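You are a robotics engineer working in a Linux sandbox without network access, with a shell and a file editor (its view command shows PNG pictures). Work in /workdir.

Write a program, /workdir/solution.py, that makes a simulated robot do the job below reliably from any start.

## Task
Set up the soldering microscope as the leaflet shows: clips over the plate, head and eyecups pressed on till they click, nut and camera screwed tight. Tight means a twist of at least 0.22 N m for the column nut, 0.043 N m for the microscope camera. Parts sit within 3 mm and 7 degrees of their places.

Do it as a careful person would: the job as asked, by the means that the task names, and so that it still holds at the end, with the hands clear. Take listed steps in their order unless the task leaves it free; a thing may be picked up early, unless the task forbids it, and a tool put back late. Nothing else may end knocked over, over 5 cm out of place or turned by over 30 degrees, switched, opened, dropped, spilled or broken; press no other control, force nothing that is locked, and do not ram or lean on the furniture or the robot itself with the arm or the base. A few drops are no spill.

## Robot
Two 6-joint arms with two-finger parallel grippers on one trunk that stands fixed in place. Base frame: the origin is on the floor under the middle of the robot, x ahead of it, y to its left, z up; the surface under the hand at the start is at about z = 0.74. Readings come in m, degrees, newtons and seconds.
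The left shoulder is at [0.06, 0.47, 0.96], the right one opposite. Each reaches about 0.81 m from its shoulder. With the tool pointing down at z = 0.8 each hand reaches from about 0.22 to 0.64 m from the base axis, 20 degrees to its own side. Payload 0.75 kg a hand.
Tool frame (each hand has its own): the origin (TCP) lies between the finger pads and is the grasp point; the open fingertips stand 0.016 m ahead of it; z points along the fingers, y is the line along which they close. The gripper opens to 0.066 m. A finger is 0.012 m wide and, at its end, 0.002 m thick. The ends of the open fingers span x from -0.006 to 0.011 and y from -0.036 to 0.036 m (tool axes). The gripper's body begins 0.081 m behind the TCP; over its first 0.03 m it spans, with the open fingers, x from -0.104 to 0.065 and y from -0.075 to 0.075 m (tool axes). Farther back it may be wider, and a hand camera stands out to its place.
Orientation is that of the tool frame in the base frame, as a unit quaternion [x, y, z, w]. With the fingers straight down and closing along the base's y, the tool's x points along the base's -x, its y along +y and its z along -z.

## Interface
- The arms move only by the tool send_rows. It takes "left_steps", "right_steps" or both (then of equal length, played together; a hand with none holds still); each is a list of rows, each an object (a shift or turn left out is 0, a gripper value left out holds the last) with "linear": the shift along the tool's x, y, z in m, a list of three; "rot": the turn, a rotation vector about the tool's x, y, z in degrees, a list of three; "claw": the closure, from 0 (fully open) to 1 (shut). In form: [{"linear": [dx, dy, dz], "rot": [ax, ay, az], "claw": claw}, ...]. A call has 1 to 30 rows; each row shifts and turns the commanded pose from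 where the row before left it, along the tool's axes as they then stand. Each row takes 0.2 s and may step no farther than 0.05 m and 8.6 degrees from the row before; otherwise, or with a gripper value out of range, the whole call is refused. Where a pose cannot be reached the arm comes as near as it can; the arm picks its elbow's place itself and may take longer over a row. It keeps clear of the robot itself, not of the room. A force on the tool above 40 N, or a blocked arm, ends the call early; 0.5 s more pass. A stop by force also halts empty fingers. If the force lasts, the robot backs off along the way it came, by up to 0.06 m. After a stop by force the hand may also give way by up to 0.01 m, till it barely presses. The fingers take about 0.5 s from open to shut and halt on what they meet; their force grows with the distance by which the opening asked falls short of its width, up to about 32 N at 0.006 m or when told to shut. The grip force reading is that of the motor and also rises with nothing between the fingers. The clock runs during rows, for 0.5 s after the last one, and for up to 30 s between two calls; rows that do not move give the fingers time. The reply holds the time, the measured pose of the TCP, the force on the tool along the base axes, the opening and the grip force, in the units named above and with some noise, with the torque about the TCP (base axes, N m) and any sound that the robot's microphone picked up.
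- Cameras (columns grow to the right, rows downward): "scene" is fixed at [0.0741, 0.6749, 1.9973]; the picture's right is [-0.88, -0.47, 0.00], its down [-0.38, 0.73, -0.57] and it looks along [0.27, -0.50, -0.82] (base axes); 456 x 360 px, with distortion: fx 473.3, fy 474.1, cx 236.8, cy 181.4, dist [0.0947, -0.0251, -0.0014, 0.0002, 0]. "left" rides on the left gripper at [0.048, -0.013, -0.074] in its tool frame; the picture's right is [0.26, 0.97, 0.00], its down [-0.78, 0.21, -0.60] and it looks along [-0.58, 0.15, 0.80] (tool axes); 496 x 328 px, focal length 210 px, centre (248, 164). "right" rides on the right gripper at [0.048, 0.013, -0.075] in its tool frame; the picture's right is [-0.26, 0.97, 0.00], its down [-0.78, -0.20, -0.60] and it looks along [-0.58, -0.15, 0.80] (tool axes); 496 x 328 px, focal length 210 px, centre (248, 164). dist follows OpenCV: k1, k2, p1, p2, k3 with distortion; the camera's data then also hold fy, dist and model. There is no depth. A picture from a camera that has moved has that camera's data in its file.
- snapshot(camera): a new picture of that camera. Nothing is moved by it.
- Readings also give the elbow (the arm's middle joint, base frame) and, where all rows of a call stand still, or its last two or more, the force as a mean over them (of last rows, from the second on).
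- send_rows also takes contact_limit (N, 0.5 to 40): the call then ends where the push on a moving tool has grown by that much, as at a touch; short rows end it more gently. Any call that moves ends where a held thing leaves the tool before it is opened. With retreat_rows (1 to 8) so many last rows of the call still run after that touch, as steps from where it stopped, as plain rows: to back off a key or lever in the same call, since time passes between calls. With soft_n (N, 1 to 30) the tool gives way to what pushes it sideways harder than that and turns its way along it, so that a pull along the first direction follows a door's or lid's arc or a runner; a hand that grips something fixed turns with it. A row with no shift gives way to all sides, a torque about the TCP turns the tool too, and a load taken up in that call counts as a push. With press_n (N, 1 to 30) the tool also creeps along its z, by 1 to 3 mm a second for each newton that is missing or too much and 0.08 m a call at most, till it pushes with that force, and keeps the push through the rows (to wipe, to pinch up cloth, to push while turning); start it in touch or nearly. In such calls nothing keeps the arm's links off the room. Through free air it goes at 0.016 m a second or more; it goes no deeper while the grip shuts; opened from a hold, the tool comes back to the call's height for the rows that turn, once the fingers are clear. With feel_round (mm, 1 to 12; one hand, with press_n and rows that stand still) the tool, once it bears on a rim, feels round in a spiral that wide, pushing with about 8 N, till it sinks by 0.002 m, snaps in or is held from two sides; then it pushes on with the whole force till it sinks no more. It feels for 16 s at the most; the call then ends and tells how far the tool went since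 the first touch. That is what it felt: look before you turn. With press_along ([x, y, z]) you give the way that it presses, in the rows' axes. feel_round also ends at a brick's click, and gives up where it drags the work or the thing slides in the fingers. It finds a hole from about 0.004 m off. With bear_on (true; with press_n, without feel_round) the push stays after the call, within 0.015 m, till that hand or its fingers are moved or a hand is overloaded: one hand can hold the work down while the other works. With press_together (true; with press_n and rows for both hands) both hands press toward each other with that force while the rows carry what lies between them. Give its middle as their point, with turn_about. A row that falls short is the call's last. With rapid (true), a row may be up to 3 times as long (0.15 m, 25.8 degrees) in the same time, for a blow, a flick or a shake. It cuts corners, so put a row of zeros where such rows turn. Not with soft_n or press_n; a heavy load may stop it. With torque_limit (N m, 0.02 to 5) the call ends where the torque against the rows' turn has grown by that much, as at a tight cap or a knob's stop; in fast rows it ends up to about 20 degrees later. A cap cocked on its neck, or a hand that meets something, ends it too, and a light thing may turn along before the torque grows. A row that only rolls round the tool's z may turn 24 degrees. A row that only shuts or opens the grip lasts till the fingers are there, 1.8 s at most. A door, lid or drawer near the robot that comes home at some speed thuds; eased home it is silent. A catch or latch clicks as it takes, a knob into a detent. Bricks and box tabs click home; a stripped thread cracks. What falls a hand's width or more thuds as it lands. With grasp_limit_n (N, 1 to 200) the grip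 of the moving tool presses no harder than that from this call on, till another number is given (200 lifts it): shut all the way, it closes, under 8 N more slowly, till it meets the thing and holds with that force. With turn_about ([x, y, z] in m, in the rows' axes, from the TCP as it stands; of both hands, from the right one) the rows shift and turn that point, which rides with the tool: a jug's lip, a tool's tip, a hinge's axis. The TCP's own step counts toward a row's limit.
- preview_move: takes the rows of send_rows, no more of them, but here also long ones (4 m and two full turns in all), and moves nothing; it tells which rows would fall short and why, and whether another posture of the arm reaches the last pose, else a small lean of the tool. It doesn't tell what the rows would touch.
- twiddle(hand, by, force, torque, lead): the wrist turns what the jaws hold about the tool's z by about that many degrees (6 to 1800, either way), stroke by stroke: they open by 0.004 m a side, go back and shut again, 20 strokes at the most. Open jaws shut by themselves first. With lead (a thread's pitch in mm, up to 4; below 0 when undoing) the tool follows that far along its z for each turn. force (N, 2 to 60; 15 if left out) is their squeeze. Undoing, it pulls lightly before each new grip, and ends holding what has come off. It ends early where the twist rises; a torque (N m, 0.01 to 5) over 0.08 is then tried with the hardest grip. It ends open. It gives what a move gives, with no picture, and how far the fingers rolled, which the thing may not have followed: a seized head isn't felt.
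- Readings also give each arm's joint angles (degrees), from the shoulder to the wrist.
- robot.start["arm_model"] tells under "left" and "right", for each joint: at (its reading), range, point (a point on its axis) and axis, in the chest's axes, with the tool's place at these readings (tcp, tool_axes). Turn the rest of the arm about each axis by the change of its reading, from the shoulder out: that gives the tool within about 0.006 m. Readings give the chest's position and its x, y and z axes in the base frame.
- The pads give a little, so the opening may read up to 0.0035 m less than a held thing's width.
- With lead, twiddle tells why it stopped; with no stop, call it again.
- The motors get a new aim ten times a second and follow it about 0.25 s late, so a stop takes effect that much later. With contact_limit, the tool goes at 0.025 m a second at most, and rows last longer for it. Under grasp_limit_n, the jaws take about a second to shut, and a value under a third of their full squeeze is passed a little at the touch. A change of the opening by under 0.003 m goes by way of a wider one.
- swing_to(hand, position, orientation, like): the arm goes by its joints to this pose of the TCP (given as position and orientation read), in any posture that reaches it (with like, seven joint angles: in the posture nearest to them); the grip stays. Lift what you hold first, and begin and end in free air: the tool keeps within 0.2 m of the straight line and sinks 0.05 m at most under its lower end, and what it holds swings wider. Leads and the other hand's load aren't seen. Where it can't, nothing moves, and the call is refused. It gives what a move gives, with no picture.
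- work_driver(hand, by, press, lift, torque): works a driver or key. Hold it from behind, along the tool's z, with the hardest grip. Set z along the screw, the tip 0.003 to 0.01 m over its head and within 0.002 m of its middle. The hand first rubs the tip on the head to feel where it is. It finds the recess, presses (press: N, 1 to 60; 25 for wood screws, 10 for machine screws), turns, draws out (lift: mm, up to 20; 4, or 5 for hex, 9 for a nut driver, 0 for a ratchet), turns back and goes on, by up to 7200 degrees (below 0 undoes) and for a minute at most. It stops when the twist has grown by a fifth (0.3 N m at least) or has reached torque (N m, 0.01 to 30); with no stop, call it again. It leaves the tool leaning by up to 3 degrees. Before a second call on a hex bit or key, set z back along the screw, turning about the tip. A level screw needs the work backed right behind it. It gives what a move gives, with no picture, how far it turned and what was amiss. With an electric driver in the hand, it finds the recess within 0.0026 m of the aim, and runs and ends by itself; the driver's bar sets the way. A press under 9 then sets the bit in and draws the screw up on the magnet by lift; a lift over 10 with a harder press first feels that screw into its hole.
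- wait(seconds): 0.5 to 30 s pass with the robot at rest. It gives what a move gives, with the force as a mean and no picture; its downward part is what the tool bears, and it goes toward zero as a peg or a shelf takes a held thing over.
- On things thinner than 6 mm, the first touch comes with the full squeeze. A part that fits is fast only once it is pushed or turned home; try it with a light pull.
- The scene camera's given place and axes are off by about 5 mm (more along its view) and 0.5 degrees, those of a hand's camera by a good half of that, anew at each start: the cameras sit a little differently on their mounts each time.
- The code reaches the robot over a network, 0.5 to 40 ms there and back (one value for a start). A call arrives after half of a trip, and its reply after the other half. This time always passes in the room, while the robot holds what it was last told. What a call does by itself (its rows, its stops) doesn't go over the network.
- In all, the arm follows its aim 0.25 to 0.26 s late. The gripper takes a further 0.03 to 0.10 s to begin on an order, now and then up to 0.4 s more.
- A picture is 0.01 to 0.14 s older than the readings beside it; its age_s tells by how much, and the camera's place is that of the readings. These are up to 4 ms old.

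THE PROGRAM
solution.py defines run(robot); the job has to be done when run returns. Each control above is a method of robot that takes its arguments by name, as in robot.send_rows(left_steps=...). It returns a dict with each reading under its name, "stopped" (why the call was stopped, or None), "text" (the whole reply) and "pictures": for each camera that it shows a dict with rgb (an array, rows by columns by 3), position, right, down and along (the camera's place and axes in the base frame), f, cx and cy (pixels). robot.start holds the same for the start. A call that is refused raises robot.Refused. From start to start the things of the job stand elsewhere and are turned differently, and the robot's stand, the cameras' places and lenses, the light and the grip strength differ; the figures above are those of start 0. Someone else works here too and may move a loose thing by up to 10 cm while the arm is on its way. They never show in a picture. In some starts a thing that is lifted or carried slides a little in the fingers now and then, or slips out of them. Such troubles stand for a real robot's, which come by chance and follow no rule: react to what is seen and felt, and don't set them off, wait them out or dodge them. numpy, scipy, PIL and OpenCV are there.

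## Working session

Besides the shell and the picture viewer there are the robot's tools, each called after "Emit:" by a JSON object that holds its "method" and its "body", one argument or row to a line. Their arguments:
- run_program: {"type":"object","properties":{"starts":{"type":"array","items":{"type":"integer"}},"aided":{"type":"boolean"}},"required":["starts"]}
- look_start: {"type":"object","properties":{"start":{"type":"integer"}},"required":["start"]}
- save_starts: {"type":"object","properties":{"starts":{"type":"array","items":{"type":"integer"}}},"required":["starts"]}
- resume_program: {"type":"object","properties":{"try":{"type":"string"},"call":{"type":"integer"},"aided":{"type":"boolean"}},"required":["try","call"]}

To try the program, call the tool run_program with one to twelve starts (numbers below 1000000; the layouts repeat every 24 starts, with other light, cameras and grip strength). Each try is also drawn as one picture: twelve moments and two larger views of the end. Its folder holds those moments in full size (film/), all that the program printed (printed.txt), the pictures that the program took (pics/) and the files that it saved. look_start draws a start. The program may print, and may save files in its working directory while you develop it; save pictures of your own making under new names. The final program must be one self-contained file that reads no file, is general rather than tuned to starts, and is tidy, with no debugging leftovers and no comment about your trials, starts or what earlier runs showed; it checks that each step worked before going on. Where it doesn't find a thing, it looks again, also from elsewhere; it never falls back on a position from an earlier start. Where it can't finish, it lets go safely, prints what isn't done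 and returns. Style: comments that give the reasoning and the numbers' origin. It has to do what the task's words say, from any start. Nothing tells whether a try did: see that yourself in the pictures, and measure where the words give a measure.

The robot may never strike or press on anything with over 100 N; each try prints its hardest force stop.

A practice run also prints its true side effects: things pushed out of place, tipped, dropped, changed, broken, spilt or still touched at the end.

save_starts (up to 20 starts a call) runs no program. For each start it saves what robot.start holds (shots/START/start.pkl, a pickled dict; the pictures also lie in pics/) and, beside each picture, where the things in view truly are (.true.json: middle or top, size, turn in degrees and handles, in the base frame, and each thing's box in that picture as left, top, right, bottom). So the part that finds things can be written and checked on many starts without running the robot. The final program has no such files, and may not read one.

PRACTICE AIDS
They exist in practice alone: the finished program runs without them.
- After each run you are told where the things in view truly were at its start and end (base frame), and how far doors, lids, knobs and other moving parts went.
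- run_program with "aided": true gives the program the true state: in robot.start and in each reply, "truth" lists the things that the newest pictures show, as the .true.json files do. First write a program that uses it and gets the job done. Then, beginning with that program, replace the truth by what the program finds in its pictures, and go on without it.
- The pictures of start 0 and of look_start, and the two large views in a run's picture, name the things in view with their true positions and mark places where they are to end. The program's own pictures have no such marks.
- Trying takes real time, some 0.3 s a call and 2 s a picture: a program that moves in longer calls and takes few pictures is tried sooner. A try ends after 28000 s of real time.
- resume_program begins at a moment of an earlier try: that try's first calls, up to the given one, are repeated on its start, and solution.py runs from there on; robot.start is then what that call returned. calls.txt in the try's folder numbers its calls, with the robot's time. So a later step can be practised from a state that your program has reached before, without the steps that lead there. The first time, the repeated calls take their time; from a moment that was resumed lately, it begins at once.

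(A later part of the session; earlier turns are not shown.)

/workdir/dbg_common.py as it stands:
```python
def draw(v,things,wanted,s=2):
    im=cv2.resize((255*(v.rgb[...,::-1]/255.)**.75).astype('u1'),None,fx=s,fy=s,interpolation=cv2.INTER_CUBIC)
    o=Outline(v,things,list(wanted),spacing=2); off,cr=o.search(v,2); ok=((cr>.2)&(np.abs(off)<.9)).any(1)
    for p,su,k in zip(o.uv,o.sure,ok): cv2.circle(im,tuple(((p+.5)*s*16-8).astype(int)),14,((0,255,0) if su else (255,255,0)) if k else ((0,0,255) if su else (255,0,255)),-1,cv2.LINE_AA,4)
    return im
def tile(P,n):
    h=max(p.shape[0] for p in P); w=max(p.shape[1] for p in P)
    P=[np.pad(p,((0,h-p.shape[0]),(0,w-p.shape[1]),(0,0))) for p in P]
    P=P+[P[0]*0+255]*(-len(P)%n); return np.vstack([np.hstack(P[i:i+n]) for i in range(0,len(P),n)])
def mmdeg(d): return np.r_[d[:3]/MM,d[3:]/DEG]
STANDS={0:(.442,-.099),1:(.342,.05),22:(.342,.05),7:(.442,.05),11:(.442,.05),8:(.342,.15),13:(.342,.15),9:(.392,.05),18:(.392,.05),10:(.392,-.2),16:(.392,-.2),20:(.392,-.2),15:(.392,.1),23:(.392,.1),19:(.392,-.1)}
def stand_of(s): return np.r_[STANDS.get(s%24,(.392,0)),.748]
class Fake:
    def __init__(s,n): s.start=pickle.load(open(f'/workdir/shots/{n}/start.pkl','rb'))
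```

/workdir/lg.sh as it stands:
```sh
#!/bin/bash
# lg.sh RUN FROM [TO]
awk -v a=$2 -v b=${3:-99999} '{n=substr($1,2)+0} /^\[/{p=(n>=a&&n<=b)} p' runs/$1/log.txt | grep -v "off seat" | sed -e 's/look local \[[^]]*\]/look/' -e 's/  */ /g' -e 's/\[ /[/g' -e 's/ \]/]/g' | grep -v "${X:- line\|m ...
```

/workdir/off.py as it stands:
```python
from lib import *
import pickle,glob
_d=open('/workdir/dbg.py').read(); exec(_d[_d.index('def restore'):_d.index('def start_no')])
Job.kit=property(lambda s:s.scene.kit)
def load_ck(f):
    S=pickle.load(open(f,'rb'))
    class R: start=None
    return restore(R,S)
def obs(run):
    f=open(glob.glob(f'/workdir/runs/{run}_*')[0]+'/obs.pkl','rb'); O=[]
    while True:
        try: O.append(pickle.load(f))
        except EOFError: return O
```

```bash
cd /workdir; for r in 26 32 39 44; do echo == $r; grep "PLAN\|PRINT\|POINT\|CHECK" runs/057_start$r/log.txt | cut -c1-150 | awk 'NR<=34'; done
```

```text
== 26
[86] CHECKPOINT survey real 334s cpu 52s
[86] CHECKPOINT fetched real 352s cpu 56s
[86] PLAN stage plate left cost 2.3 lean 0 rank 1 final True 5s
[101] PRINT Trying again: the left arm was stopped: stopped in row 11 (left hand): the held thing left the tool; the commanded pose is now the measure
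[125] PLAN stage plate left cost 2.9 lean 0 rank 0 final True 1s
[149] CHECKPOINT stage plate real 422s cpu 63s
[149] PLAN stage clip left cost 4.9 lean -50 rank 0 final False 12s
[175] PLAN stage clip left cost 8.4 lean 60 rank 0 final True 3s
[192] PRINT Trying again: as it is held, the stage clip cannot be put there.
[195] PRINT Trying again: as it is held, the stage clip cannot be put there.
[227] PLAN stage clip left cost 11.5 lean -50 rank 0 final True 7s
[267] PRINT Trying again: the stage clip is not where it was.
[291] PLAN stage clip left cost 3.9 lean -20 rank 0 final True 6s
[322]  POINT stage clip best -82 0.49 at0 0.03 turned by -82 now -79.0 [-106.0, 44.0]
[322] PRINT Trying again: the stage clip is not in its place.
[322] PLAN stage clip left cost 4.7 lean 0 rank 0 final True 3s
[362] PRINT Trying again: the stage clip is not in its place.
[362] PLAN stage clip left cost 5.2 lean 0 rank 0 final True 3s
[399]  POINT stage clip best 4 0.50 at0 0.08 turned by 4 now 4.2 [-29.0, 74.0]
[399] PRINT Trying again: the stage clip is not in its place.
[422] PLAN stage clip left cost 6.8 lean 10 rank 0 final True 2s
[425] PRINT Trying again: the stage clip lies otherwise than it seemed to.
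[425] PLAN stage clip left cost 6.6 lean 0 rank 0 final True 2s
[436] PRINT Trying again: the fingers missed the stage clip.
[439] PLAN stage clip left cost 7.3 lean 10 rank 0 final True 3s
[449] PRINT Trying again: the fingers missed the stage clip.
[475] PLAN stage clip left cost 8.3 lean 0 rank 0 final True 3s
[517]  POINT stage clip best 2 0.52 at0 0.43 turned by 2 now -1.8 [-30.0, 71.0]
[517] CHECKPOINT stage clip real 797s cpu 109s
[517] PLAN stage clip right cost 1.9 lean 20 rank 0 final True 0s
[523] PRINT Trying again: the stage clip is not where it was.
[607] PRINT Trying again: the stage clip is nowhere to be seen.
[684] PRINT Trying again: the stage clip is nowhere to be seen.
[775] PRINT Trying again: the stage clip is nowhere to be seen.
== 32
[85] CHECKPOINT survey real 351s cpu 57s
[85] CHECKPOINT fetched real 369s cpu 61s
[85] PLAN stage plate left cost 2.5 lean 0 rank 1 final True 3s
[110] CHECKPOINT stage plate real 398s cpu 63s
[110] PLAN stage clip left cost 7.5 lean -50 rank 0 final False 8s
[115] PRINT Trying again: the stage clip is not where it was.
[132] PLAN stage clip left cost 7.3 lean 60 rank 0 final False 10s
[164] PLAN stage clip left cost 7.9 lean 50 rank 0 final False 4s
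[202] PRINT Trying again: the stage clip is not where it was.
[303] PRINT Trying again: the stage clip is nowhere to be seen.
[384] PLAN stage clip left cost 6.5 lean -135 rank 1 final False 4s
[409] PRINT Trying again: the stage clip is not where it was.
[431] PRINT Trying again: no hand can take the stage clip where it lies.
[431] PRINT Trying again: no hand can take the stage clip where it lies.
[462] PRINT Trying again: no hand can take the stage clip where it lies.
[462] PRINT Trying again: no hand can take the stage clip where it lies.
[462] PRINT Trying again: no hand can take the stage clip where it lies.
[493] PLAN stage clip left cost 101.9 lean 165 rank 0 final False 4s
[518] PRINT Trying again: the stage clip is not where it was.
[541] PRINT Trying again: no hand can take the stage clip where it lies.
[541] PRINT Trying again: no hand can take the stage clip where it lies.
[572] PRINT Trying again: no hand can take the stage clip where it lies.
[572] PRINT Trying again: no hand can take the stage clip where it lies.
[572] PRINT Trying again: no hand can take the stage clip where it lies.
== 39
[86] CHECKPOINT survey real 330s cpu 58s
[86] CHECKPOINT fetched real 351s cpu 62s
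[86] PLAN stage plate left cost 1.9 lean 0 rank 1 final True 4s
[112] CHECKPOINT stage plate real 384s cpu 64s
[112] PLAN stage clip left cost 4.0 lean 90 rank 1 final False 20s
[137] PLAN stage clip left cost 6.8 lean 50 rank 0 final True 3s
[170] PRINT Trying again: the stage clip is not where it was.
[204] PLAN stage clip left cost 4.7 lean 60 rank 1 final False 13s
[228] PLAN stage clip left cost 9.3 lean 50 rank 0 final True 6s
[241] PRINT Trying again: the fingers do not get round the stage clip.
[243] PLAN stage clip left cost 10.8 lean 45 rank 0 final True 5s
[281] PRINT Trying again: the stage clip sticks.
[300]  POINT stage clip best -6 0.61 at0 -0.07 turned by -6 now -7.8 [-121.0, -33.0]
[300] PRINT Trying again: the stage clip is not in its place.
[300] PLAN stage clip left cost 5.2 lean 0 rank 0 final True 4s
[329]  POINT stage clip best 0 0.63 at0 0.63 turned by -0 now -1.0 [-117.0, -27.0]
[329] CHECKPOINT stage clip real 637s cpu 94s
[329] PLAN stage clip left cost 7.5 lean -90 rank 1 final False 7s
[334] PRINT Trying again: the stage clip is not where it was.
[358] PLAN stage clip left cost 7.6 lean -75 rank 0 final False 7s
[380] PLAN stage clip left cost 4.4 lean 50 rank 0 final True 1s
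[411]  POINT stage clip best 0 0.64 at0 0.64 turned by 0 now -1.1 [-155.0, 61.0]
[411] CHECKPOINT stage clip real 733s cpu 113s
[411] PLAN long spacer left cost 2.3 lean 30 rank 0 final True 0s
[438] CHECKPOINT long spacer real 756s cpu 114s
[438] PLAN focus arm left cost 0.0 lean 0 rank 0 final True 0s
[463] CHECKPOINT focus arm real 776s cpu 116s
[463] PLAN red collar left cost 0.8 lean 0 rank 1 final True 0s
[489] CHECKPOINT red collar real 796s cpu 117s
[489] PLAN column nut left cost 0.1 lean 0 rank 0 final True 2s
[676] CHECKPOINT column nut real 1012s cpu 123s
[676] PLAN ring light left cost 1.1 lean 0 rank 1 final True 1s
[700] CHECKPOINT ring light real 1032s cpu 126s
[700] PLAN microscope head right cost 2.7 lean 30 rank 1 final False 4s
== 44
[87] CHECKPOINT survey real 308s cpu 54s
[87] CHECKPOINT fetched real 334s cpu 59s
[87] PLAN stage plate right cost 1.9 lean 0 rank 1 final True 4s
[111] CHECKPOINT stage plate real 362s cpu 61s
[111] PLAN stage clip right cost 9.0 lean 45 rank 0 final True 6s
[142]  POINT stage clip best 2 0.54 at0 0.39 turned by 2 now 2.9 [-87.0, -25.0]
[142] CHECKPOINT stage clip real 400s cpu 64s
[142] PLAN stage clip left cost 4.3 lean -60 rank 0 final False 11s
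[156] PRINT Trying again: as it is held, the stage clip cannot be put there.
[159] PRINT Trying again: as it is held, the stage clip cannot be put there.
[161] PRINT Trying again: as it is held, the stage clip cannot be put there.
[163] PRINT Trying again: as it is held, the stage clip cannot be put there.
[165] PRINT Trying again: as it is held, the stage clip cannot be put there.
[167] PRINT Trying again: as it is held, the stage clip cannot be put there.
[169] PRINT Trying again: as it is held, the stage clip cannot be put there.
[171] PRINT Trying again: as it is held, the stage clip cannot be put there.
[173] PRINT Trying again: as it is held, the stage clip cannot be put there.
[175] PRINT Trying again: as it is held, the stage clip cannot be put there.
[177] PRINT Trying again: as it is held, the stage clip cannot be put there.
[179] PRINT Trying again: as it is held, the stage clip cannot be put there.
[181] PRINT Trying again: as it is held, the stage clip cannot be put there.
[183] PRINT Trying again: as it is held, the stage clip cannot be put there.
[185] PRINT Trying again: as it is held, the stage clip cannot be put there.
[187] PRINT Trying again: as it is held, the stage clip cannot be put there.
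[189] PRINT Trying again: as it is held, the stage clip cannot be put there.
[191] PRINT Trying again: as it is held, the stage clip cannot be put there.
[193] PRINT Trying again: as it is held, the stage clip cannot be put there.
[195] PRINT Trying again: as it is held, the stage clip cannot be put there.
[197] PRINT Trying again: as it is held, the stage clip cannot be put there.
[199] PRINT Trying again: as it is held, the stage clip cannot be put there.
[201] PRINT Trying again: as it is held, the stage clip cannot be put there.
[203] PRINT Trying again: as it is held, the stage clip cannot be put there.
[205] PRINT While leaving: as it is held, the stage clip cannot be put there.
[207] PRINT While leaving: as it is held, the stage clip cannot be put there.
```

```bash
cd /workdir; W=230 ./lg.sh 057_start44 142 161; ls runs/057_start44 | head -50
```

```text
[142] look stand [0. 0. -0.1] 0.85
[142] POINT stage clip best 2 0.54 at0 0.39 turned by 2 now 2.9 [-87.0, -25.0]
[142] CHECKPOINT stage clip real 400s cpu 64s
[142] PLAN stage clip left cost 4.3 lean -60 rank 0 final False 11s
[147] look stand [0. 0. -0.1] 0.00 | stage clip 0.71/126 d[-0.1 -0.1 -0.4 0. 0.1 0.] truth-me [-0.2 -0.3 0.2] tilt 90/90
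[149] look stand [0. 0. -0.1] 0.00 | stage clip 0.77/265 d[0.1 -0. -0.2 -0.2 0.3 -0.1] truth-me [-0.4 -0.3 0.3] tilt 90/90
[150] grip 29.0 -> 28.9 0.0 [-0.1 -0.3 -0. -0.1 -0. -0.1]
[153] grip 0.0 -> 11.4 30.8 [0.9 0.1 0.2 0.1 0. 0.1]
[155] look stand [0. 0. -0.1] 0.00 | held 0.21/68 d[1.2 -0.1 0.9 -0.3 0.4 -0.5] truth-me [5.3 1. 3.4] tilt 69/89
[156] look stand [0. 0. -0.1] 0.00 | held 0.76/48 d[-6.3 0.3 2.4 0.8 29.9 -1.4] truth-me [-0.4 0.5 6.6] tilt 69/60
[156] PRINT Trying again: as it is held, the stage clip cannot be put there.
[158] look stand [0. 0. -0.1] 0.00 | held 0.73/47 d[0. 0. 0.1 -0. 1.3 -0.1] truth-me [-0.6 -0.4 6.3] tilt 69/59
[159] PRINT Trying again: as it is held, the stage clip cannot be put there.
[161] look stand [0. 0. -0.1] 0.00 | held 0.74/46 d[-0. 0. 0.2 -0. 0.8 -0.] truth-me [-1.3 0.3 7.6] tilt 69/58
[161] PRINT Trying again: as it is held, the stage clip cannot be put there.
calls.txt
ck_111.pkl
ck_142.pkl
ck_87.pkl
film
film.png
im_111.jpg
im_142.jpg
im_167.jpg
im_185.jpg
im_203.jpg
im_211.jpg
log.txt
obs.pkl
pics
printed.txt
solution.py
```

```bash
cd /workdir; W=210 ./lg.sh 057_start26 149 362; cat vo.py
```

```text
[149] look stand [-0.1 -0.1 -0.] 0.86 | stage plate 0.90/255 d[-0.2 -0.2 0.7 2.2 -1.5 -0.7] truth-me [0.5 1. -0.5] tilt 0/4
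[149] settle stage plate [0.7 0.7 3.8 0.]
[149] CHECKPOINT stage plate real 422s cpu 63s
[149] PLAN stage clip left cost 4.9 lean -50 rank 0 final False 12s
[152] look stand [-0.1 -0.1 -0.] 0.00 | stage clip 0.86/125 d[-0.2 -0.2 0. 0. -0.1 0.7] truth-me [-0.4 0. -0.2] tilt 90/90
[154] look stand [-0.1 -0.1 -0.] 0.00 | stage clip 0.88/265 d[-0.1 0.1 0. 0.1 -0.3 0.] truth-me [-0.3 -0.1 -0.2] tilt 90/90
[155] grip 29.0 -> 28.9 0.2 [-0.3 0.2 -0.1 0. -0. 0.1]
[159] grip 0.0 -> 11.2 33.0 [-0.3 0.2 -0.6 -0.1 -0.1 -0.]
[161] look stand [-0.1 -0.1 -0.] 0.00 | held 0.71/45 d[-0.3 0.1 -0.5 0.1 1.1 0.1] truth-me [0.1 -0.3 1.5] tilt 90/89
[164] look stand [-0.1 -0. -0.1] 0.89 | held 0.66/40 d[-1.1 -0.2 0.7 0.1 -2.1 0.2] truth-me [0.6 0.7 1.2] tilt 2/2
[166] look stand [-0.1 0.1 -0.1] 0.87 | held 0.71/48 d[-0. -0. 0.1 0. -0.5 0.1] truth-me [-0.2 0.5 1.] tilt 1/1
[168] touch() h 18.6 -> 5.1 off [0.4 -0.8 -0.1 -0.3 0.1] F [-4.2 3.9 3.5]
[168] enter() h 18.6 -> 5.1 off [0.4 -0.8 -0.1 -0.3 0.1] F [-4.2 3.9 3.5]
[170] look stand [0. 0.1 -0.1] 0.89 | held 0.56/49 d[0.3 0.1 0.2 -0.1 -1.1 -0.1] truth-me [0.1 2.7 1.] tilt 3/1
[170] lower() h 5.1 -> 0.6 off [0.5 -1.5 0.9 -0.1 0.2] F [-8. 6.2 8.]
[171] grip 29.0 -> 28.7 0.0 [0.1 -0.2 0.1 0. -0. -0.1]
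[174] look stand [-0. 0.1 -0.1] 0.87 | stage clip 0.51/101 d[-1.1 2.2 0.6 -0.6 -3.8 2.9] truth-me [0.1 2.3 -0.4] tilt 5/4
[175] look stand [-0.1 0.1 -0.1] 0.87 | stage clip 0.81/82 d[-0.2 3.2 -1.5 6.2 -6. -5.6] truth-me [0. 0.3 2.6] tilt 5/9
[175] PLAN stage clip left cost 8.4 lean 60 rank 0 final True 3s
[179] grip 66.0 -> 65.7 0.1 [0. -0.2 -0.3 -0.1 0.1 0.]
[180] look stand [-0.1 0.1 -0.1] 0.00 | stage clip 0.76/148 d[0.8 0.2 0. 0. 0. -1.3] truth-me [-0.2 -1. -0.2] tilt 90/90
[182] look stand [-0.1 0.1 -0.1] 0.00 | stage clip 0.77/320 d[-0.1 0.1 -0. 0. 0. 0.2] truth-me [-0.1 -1.1 -0.2] tilt 90/90
[183] grip 25.0 -> 25.7 0.1 [0. -0. -0.2 -0.1 0. 0.2]
[190] grip 0.0 -> 11.2 32.6 [-0.1 0.1 0.1 -0.1 0. 0.2]
[192] look stand [-0.1 0.1 -0.1] 0.00 | held 0.76/172 d[1.6 0.4 0.1 -1. 6.6 1.7] truth-me [0.4 -0.8 -2.7] tilt 90/96
[192] PRINT Trying again: as it is held, the stage clip cannot be put there.
[194] look stand [-0.1 0.1 -0.1] 0.00 | held 0.75/174 d[0. 0.1 0.1 0. 0.7 0.1] truth-me [0.4 -0.9 -3.1] tilt 90/97
[195] PRINT Trying again: as it is held, the stage clip cannot be put there.
[197] look stand [-0.1 0.1 -0.1] 0.00 | held 0.70/139 d[0. 0.1 -0.3 0.1 -0.9 -0.2] truth-me [-0.2 -0.7 -2.9] tilt 90/96
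[200] look stand [-0.1 0.1 -0.1] 0.00 | held 0.70/173 d[0.2 -0. -0. 0.1 0.6 0.] truth-me [0.2 -1. -3.1] tilt 84/91
[202] look stand [-0.1 0.1 -0.1] 0.00 | held 0.73/171 d[0. -0. -0. 0. -0. 0.] truth-me [0.7 -0.7 -3.4] tilt 84/90
[204] touch() h 23.1 -> 8.2 off [-0.6 0.2 0.1 -0.1 -0.1] F [-3.2 0.9 2.9]
[204] enter() h 23.1 -> 8.2 off [-0.6 0.2 0.1 -0.1 -0.1] F [-3.2 0.9 2.9]
[206] look stand [-0.1 0.1 -0.1] 0.00 | held 0.76/168 d[-0.5 -0.4 -0.2 0.5 -0.2 -1.1] truth-me [-0.6 -1.1 -1.1] tilt 90/90
[206] lower() h 8.2 -> 0.9 off [1.2 -0.7 -0.3 -0.4 0.9] F [-8.6 1.6 13.8]
[207] grip 25.0 -> 25.6 0.0 [0.6 0. 0.4 0.1 -0.1 -0.]
[210] look stand [-0.1 0.1 -0.1] 0.00 | stage clip 0.67/151 d[0.3 0.5 0. 0.2 0.1 -1.] truth-me [-0.6 -0.9 -0.2] tilt 90/90
[211] grip 66.0 -> 65.9 0.0 [0.1 0.1 0.5 0. -0. 0.1]
[227] PLAN stage clip left cost 11.5 lean -50 rank 0 final True 7s
[230] look stand [-0.1 0.1 -0.1] 0.00 | stage clip 0.79/121 d[-0.2 -0.2 -0.1 -0. -0.1 0.8] truth-me [-0.3 -0.3 -0.2] tilt 90/90
[232] look stand [-0.1 0.1 -0.1] 0.00 | stage clip 0.81/263 d[-0.2 0.2 -0. -0. -0.2 0.] truth-me [-0.2 -0.5 -0.2] tilt 90/90
[233] grip 25.0 -> 25.5 0.0 [-0.3 -0.1 -0.1 0. 0.1 -0.1]
[237] grip 0.0 -> 11.7 33.0 [0.1 0.5 0.1 -0.1 0. 0.1]
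[239] look stand [-0.1 0.1 -0.1] 0.00 | held 0.72/94 d[0.1 0.1 -0.4 -0.8 -2.1 1.1] truth-me [0.4 -0.7 -0.] tilt 90/92
[243] look stand [-0. 0.2 0.] 0.87 | held 0.65/86 d[-1.1 -0.2 0.1 -0.8 -0.4 0.8] truth-me [0.6 -0.6 -0.4] tilt 1/1
[245] look stand [0. 0.3 0.] 0.88 | held 0.65/86 d[0.1 -0.1 0. -0.2 0. 0.1] truth-me [0.8 -1. -0.5] tilt 2/0
[247] touch() h 18.1 -> 15.3 off [7.4 -4.9 -1.1 -1.3 0.5] F [0. 5.1 13.9]
[248] stir(3.0, 0.002) h 15.3 -> 16.4 off [-0.1 -0.9 0.2 0.3 -0.1] F [-2.4 6.7 10.9]
[250] look stand [-0. 0.3 0.] 0.86 | held 0.57/98 d[0.9 -0.5 0.9 0.3 4.5 -1.9] truth-me [0.7 -2.1 0.8] tilt 15/5
[252] touch() h 19.1 -> 15.4 off [2.2 -7.9 -1.1 -1.5 -0.7] F [1.5 0.4 14.4]
[253] stir(3.5, 0.0025) h 15.4 -> 16.1 off [-2. -4.8 -0.3 0.4 -0.2] F [-2.4 4.5 10.7]
[255] look stand [0.1 0.3 0.] 0.82 | held 0.53/104 d[0.3 0.1 0.3 1.5 4.1 -2.] truth-me [1.1 -3.1 2.1] tilt 23/4
[257] touch() h 17.1 -> 7.9 off [-5.7 -8.6 -0.2 -0.4 -1.1] F [-6.2 6.7 10.1]
[258] stir(4.0, 0.003) h 7.9 -> 1.1 off [-10.6 -3. 0.6 1.2 -1.1] F [-5.6 5.3 8.1]
[258] enter() h 18.1 -> 1.1 off [-10.6 -3. 0.6 1.2 -1.1] F [-5.6 5.3 8.1]
[260] look stand [-0.1 0.5 0.1] 0.84 | held 0.47/61 d[-0.7 0.1 -0.4 -0.1 -0.2 -0.1] truth-me [4.6 -5.7 8.5] tilt 47/0
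[260] lower() h 1.1 -> -0.9 off [-8. -10.2 -0. -0. -1.9] F [-5.7 4.2 10.6]
[261] grip 29.0 -> 28.7 0.1 [-5.6 -5.7 0.6 -0.2 -0. -0.9]
[264] look stand [-0.2 0.6 0.6] 0.70 | stage clip 0.25/103 d[-0.6 -0.1 -1.2 -4.7 -0.1 6.] truth-me [2.6 -3.2 10.4] tilt 90/5
[264] settle stage clip [13. -2.1 4.8 3.6]
[265] look stand [-0.2 0.6 0.8] 0.72 | stage clip 0.31/122 d[0.5 0.3 -0.3 -0.1 0.1 -2.6] truth-me [-5.3 -12.7 9.8] tilt 90/0
[266] look stand [-0.2 0.7 0.8] 0.72 | stage clip 0.32/108 d[-0.7 -0.2 0.2 -0.2 0.4 2.9] truth-me [2.4 -2.8 10.1] tilt 90/5
[267] look stand [-0.2 0.8 0.9] 0.72 | stage clip 0.30/94 d[-5.3 -0.8 -1.7 -4.9 12.7 -0.2] truth-me [3.8 -4. 9.8] tilt 90/16
[267] PRINT Trying again: the stage clip is not where it was.
[281] grip 66.0 -> 65.6 0.0 [-0.4 0.7 2.2 0.2 -0.2 0.]
[291] PLAN stage clip left cost 3.9 lean -20 rank 0 final True 6s
[294] look stand [-0.1 0.2 -0.] 0.84 | stage clip 0.49/98 d[0.4 -0.8 -0.2 -0.9 -1.2 0.5] truth-me [-7.6 -12.4 4.8] tilt 90/10
[295] look stand [-0.2 0.3 -0.] 0.85 | stage clip 0.43/76 d[1. -3.3 -1.8 -4. -3.6 -0.6] truth-me [-7. -11. 6.] tilt 90/12
[297] look stand [-0.1 0.2 -0.1] 0.84 | stage clip 0.51/207 d[0.2 -0.3 -0.9 -0.3 -0.4 -0.4] truth-me [-7.6 -12.2 5.7] tilt 90/10
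[298] look stand [-0.1 0.2 -0.1] 0.85 | stage clip 0.47/162 d[2.8 -1.9 -4.4 -1.8 -5.4 -2.7] truth-me [-8. -11.4 9.5] tilt 90/10
[299] grip 37.0 -> 36.5 0.0 [0. -1. -0.4 -0.4 -0. -0.]
[302] grip 0.0 -> 11.7 32.9 [-0.7 0.5 -0.1 0.1 0.3 0.1]
[304] look stand [-0.1 0.2 -0.1] 0.80 | held 0.56/61 d[0.1 0.1 -0.7 0.2 0.9 0.1] truth-me [-10. 19.3 -1.6] tilt 9/9
[307] look stand [-0. 0.3 -0.1] 0.80 | held 0.49/69 d[-0.7 -0.2 0.6 -0.1 -0.5 -0.2] truth-me [-8.9 20. 1.4] tilt 1/1
[309] look stand [0. 0.3 -0.1] 0.79 | held 0.46/71 d[-0.1 -0.1 0. -0. -0.1 0.2] truth-me [-5.4 -11.7 -11.3] tilt 90/0
[311] touch() h 20.8 -> 2.2 off [-0.9 -0.3 0. 0.2 -0.1] F [0.1 -0.5 2.8]
[311] enter() h 20.8 -> 2.2 off [-0.9 -0.3 0. 0.2 -0.1] F [0.1 -0.5 2.8]
[313] look stand [0.1 0.2 -0.1] 0.71 | held 0.38/69 d[0.5 0. 0.3 0. 0.1 0.] truth-me [-4.7 -12. 8.5] tilt 90/0
[314] look stand [0.2 0.1 -0.2] 0.71 | held 0.47/27 d[-0.7 -0.3 3.6 -0.3 13.5 1.7] truth-me [-6.7 -14.1 15.3] tilt 90/14
[314] lower() h 2.2 -> -2.6 off [4.8 3.5 7.7 -11.3 -2.] F [-2.1 1.5 11.5]
[315] grip 29.0 -> 29.0 0.0 [-0.9 -0.7 -0.4 -0.1 0.2 0.]
[318] look stand [0. 0.1 -0.1] 0.76 | stage clip 0.56/47 d[-1.5 -0.8 -1. -2.2 1.1 1.6] truth-me [-5.9 -13.5 16.5] tilt 90/12
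[318] settle stage clip [4.3 -3.6 11.6 0.3]
[319] look stand [-0.1 0.1 -0.] 0.75 | stage clip 0.40/118 d[-1.7 0.9 -0.2 -0.2 -0.2 2.7] truth-me [-4.2 -12.9 9.8] tilt 90/0
[322] look stand [-0.1 0.1 0.] 0.87
[322] POINT stage clip best -82 0.49 at0 0.03 turned by -82 now -79.0 [-106.0, 44.0]
[322] PRINT Trying again: the stage clip is not in its place.
[322] PLAN stage clip left cost 4.7 lean 0 rank 0 final True 3s
[325] grip 66.0 -> 66.0 0.1 [0.2 0.5 0.1 -0.1 -0.1 -0.]
[326] look stand [-0. 0.2 -0.] 0.81 | stage clip 0.38/49 d[0.3 2.6 -0.2 -0.8 -0.7 0.1] truth-me [0.9 1.6 3.] tilt 6/9
[327] look stand [-0. 0.2 -0.] 0.82 | stage clip 0.54/47 d[4.4 2.1 1.6 -1.8 -8. -0.6] truth-me [-1.6 1.6 3.8] tilt 6/15
[329] look stand [-0. 0.3 -0.] 0.82 | stage clip 0.51/120 d[0.4 -0.1 -0. -0.6 0.2 -0.3] truth-me [-2. 1.5 3.8] tilt 6/15
[330] look stand [-0. 0.3 -0.1] 0.82 | stage clip 0.47/129 d[-1. -0.2 0.1 -1.1 2.9 -0.6] truth-me [-1.2 1.4 2.6] tilt 6/12
[331] grip 37.0 -> 36.7 0.1 [0.3 0.8 -0. 0.1 -0.1 0.]
[334] grip 0.0 -> 11.5 33.1 [0.4 0. 0.2 0. -0.1 -0.]
[336] look stand [-0. 0.3 -0.1] 0.78 | held 0.64/45 d[-1.7 0. -0.5 -0.3 -1.2 -0.] truth-me [-0.3 2.4 3.7] tilt 5/14
[339] look stand [-0. 0.2 -0.] 0.83 | held 0.51/58 d[1.4 0.2 -0.1 0.6 -1. 0.] truth-me [-2.6 0.5 3.7] tilt 11/1
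[341] look stand [-0.1 0.1 -0.] 0.82 | held 0.56/53 d[0.2 0. 0. -0. -0.2 0.] truth-me [-3. -0.4 3.] tilt 10/1
[343] touch() h 20.5 -> 7.8 off [-0.2 -0.7 -0. -0.2 -0.1] F [-0.5 -0.3 9.9]
[344] stir(3.0, 0.002) h 7.8 -> 7.8 off [-2.7 -0.8 0. 0.5 0.] F [-6.9 8.7 4.4]
[346] look stand [-0.2 0. -0.1] 0.82 | held 0.62/52 d[0.1 0. -0.2 -0. -0.5 0.] truth-me [-3.7 0.4 3.3] tilt 9/1
[348] touch() h 20.1 -> 8.2 off [0.3 -0.7 -0.1 0. 0.2] F [1.6 -1. 8.5]
[349] stir(3.5, 0.0025) h 8.2 -> 8.0 off [-0.6 0.4 0.3 0.3 0.3] F [-7.4 10.3 6.1]
[351] look stand [-0.2 0.1 -0.1] 0.83 | held 0.62/57 d[0. -0. -0.2 -0.1 -0.5 -0.] truth-me [-2.5 0.4 3.3] tilt 8/0
[353] touch() h 19.2 -> 8.0 off [0.2 -0.2 -0.2 0. -0.] F [2.4 -3.7 12.7]
[354] stir(4.0, 0.003) h 8.0 -> 3.6 off [-0.4 4.1 0.5 0.7 0.5] F [-6.7 8.9 1.]
[354] enter() h 20.5 -> 3.6 off [-0.4 4.1 0.5 0.7 0.5] F [-6.7 8.9 1.]
[356] look stand [-0.1 -0. -0.1] 0.85 | held 0.63/57 d[-0.1 0. -0.1 0. 0.1 0.] truth-me [-1.8 -1.1 3.1] tilt 7/0
[356] lower() h 3.6 -> 0.5 off [0.9 3.2 0.3 0.2 0.2] F [-0.8 2.1 9.9]
[357] grip 29.0 -> 28.6 0.1 [-0.1 -0.1 -0.1 0. 0. 0.]
[360] look stand [-0. 0. -0.] 0.78 | stage clip 0.70/77 d[0.6 0.9 0.6 3.1 2.7 -5.8] truth-me [-1.6 -2. 4.] tilt 8/5
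[360] settle stage clip [4.2 1.1 4.5 -5.7]
[361] look stand [0. 0. -0.] 0.78 | stage clip 0.48/67 d[0.3 0.2 -0.1 -0.2 0.2 0.3] truth-me [0. 0.8 4.6] tilt 8/0
[362] look stand [0.1 0. -0.] 0.78 | stage clip 0.69/74 d[0.1 0. 0.1 0.2 0. -0.5] truth-me [-1.6 -2.1 3.9] tilt 8/5
[362] PRINT Trying again: the stage clip is not in its place.
[362] PLAN stage clip left cost 5.2 lean 0 rank 0 final True 3s
# vo.py RUN call call ... : raw picture and overlay of logged observations
from off import *
import sys
exec(open('dbg_common.py').read())
run=sys.argv[1]; ns=[int(a) for a in sys.argv[2:]]
f=open(f'/workdir/runs/{run}/obs.pkl','rb'); O=[]
while True:
    try: O.append(pickle.load(f))
    except EOFError: break
cks=sorted(glob.glob(f'runs/{run}/ck_*.pkl'),key=lambda s:int(s.split('_')[-1][:-4]))
job=load_ck(cks[0]); sc=job.scene; K=job.kit
def setup(o):
    for p in K: p.fasten(None)
    sc.stand.T=o['stand']; sc.parts=[]
    for p,(T,ins,m) in zip(K,o['parts']):
        p.T=T
        if m: p.fasten(p.parent)
        if ins: sc.parts.append(p)
    v=View.__new__(View); v.rgb,v.f,v.centre,v.T,v.info,v.prior=[o[k] for k in('rgb','f','centre','T','info','prior')]; v.size=np.array(v.rgb.shape[1::-1])
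    v.near=[Thing(finger_shape(o['opening']),inv(o['mount']),'fingers')]
    held=None if o['held'] is None else K[o['held']]
    if held: v.near.append(Thing(held.shape,inv(o['mount'])@o['hold']))
    return v,held
if __name__=='__main__':
    P=[]
    for o in O:
        if o['n'] in ns:
            v,held=setup(o)
            raw=cv2.resize((255*(v.rgb[...,::-1]/255.)**.6).astype('u1'),None,fx=3,fy=3,interpolation=cv2.INTER_CUBIC)
            im=draw(v,[t for t in sc.things if t is not held],[K[k] for k in o['loose']]+v.near[1:]+sc.marks+[p for p in sc.parts if p.mounted],3)
            P+=[raw[:750,350:1150],im[:750,350:1150]]
    cv2.imwrite('v/a.jpg',cv2.resize(tile(P,2 if len(P)<5 else 4),None,fx=1 if len(P)<5 else .6,fy=1 if len(P)<5 else .6,interpolation=cv2.INTER_AREA))
```

```bash
cd /workdir; python vo.py 057_start26 166 170 174 175 245 250; cp v/a.jpg v/a1.jpg; python vo.py 057_start44 149 155; cp v/a.jpg v/a2.jpg
```

```text
(no output)
```

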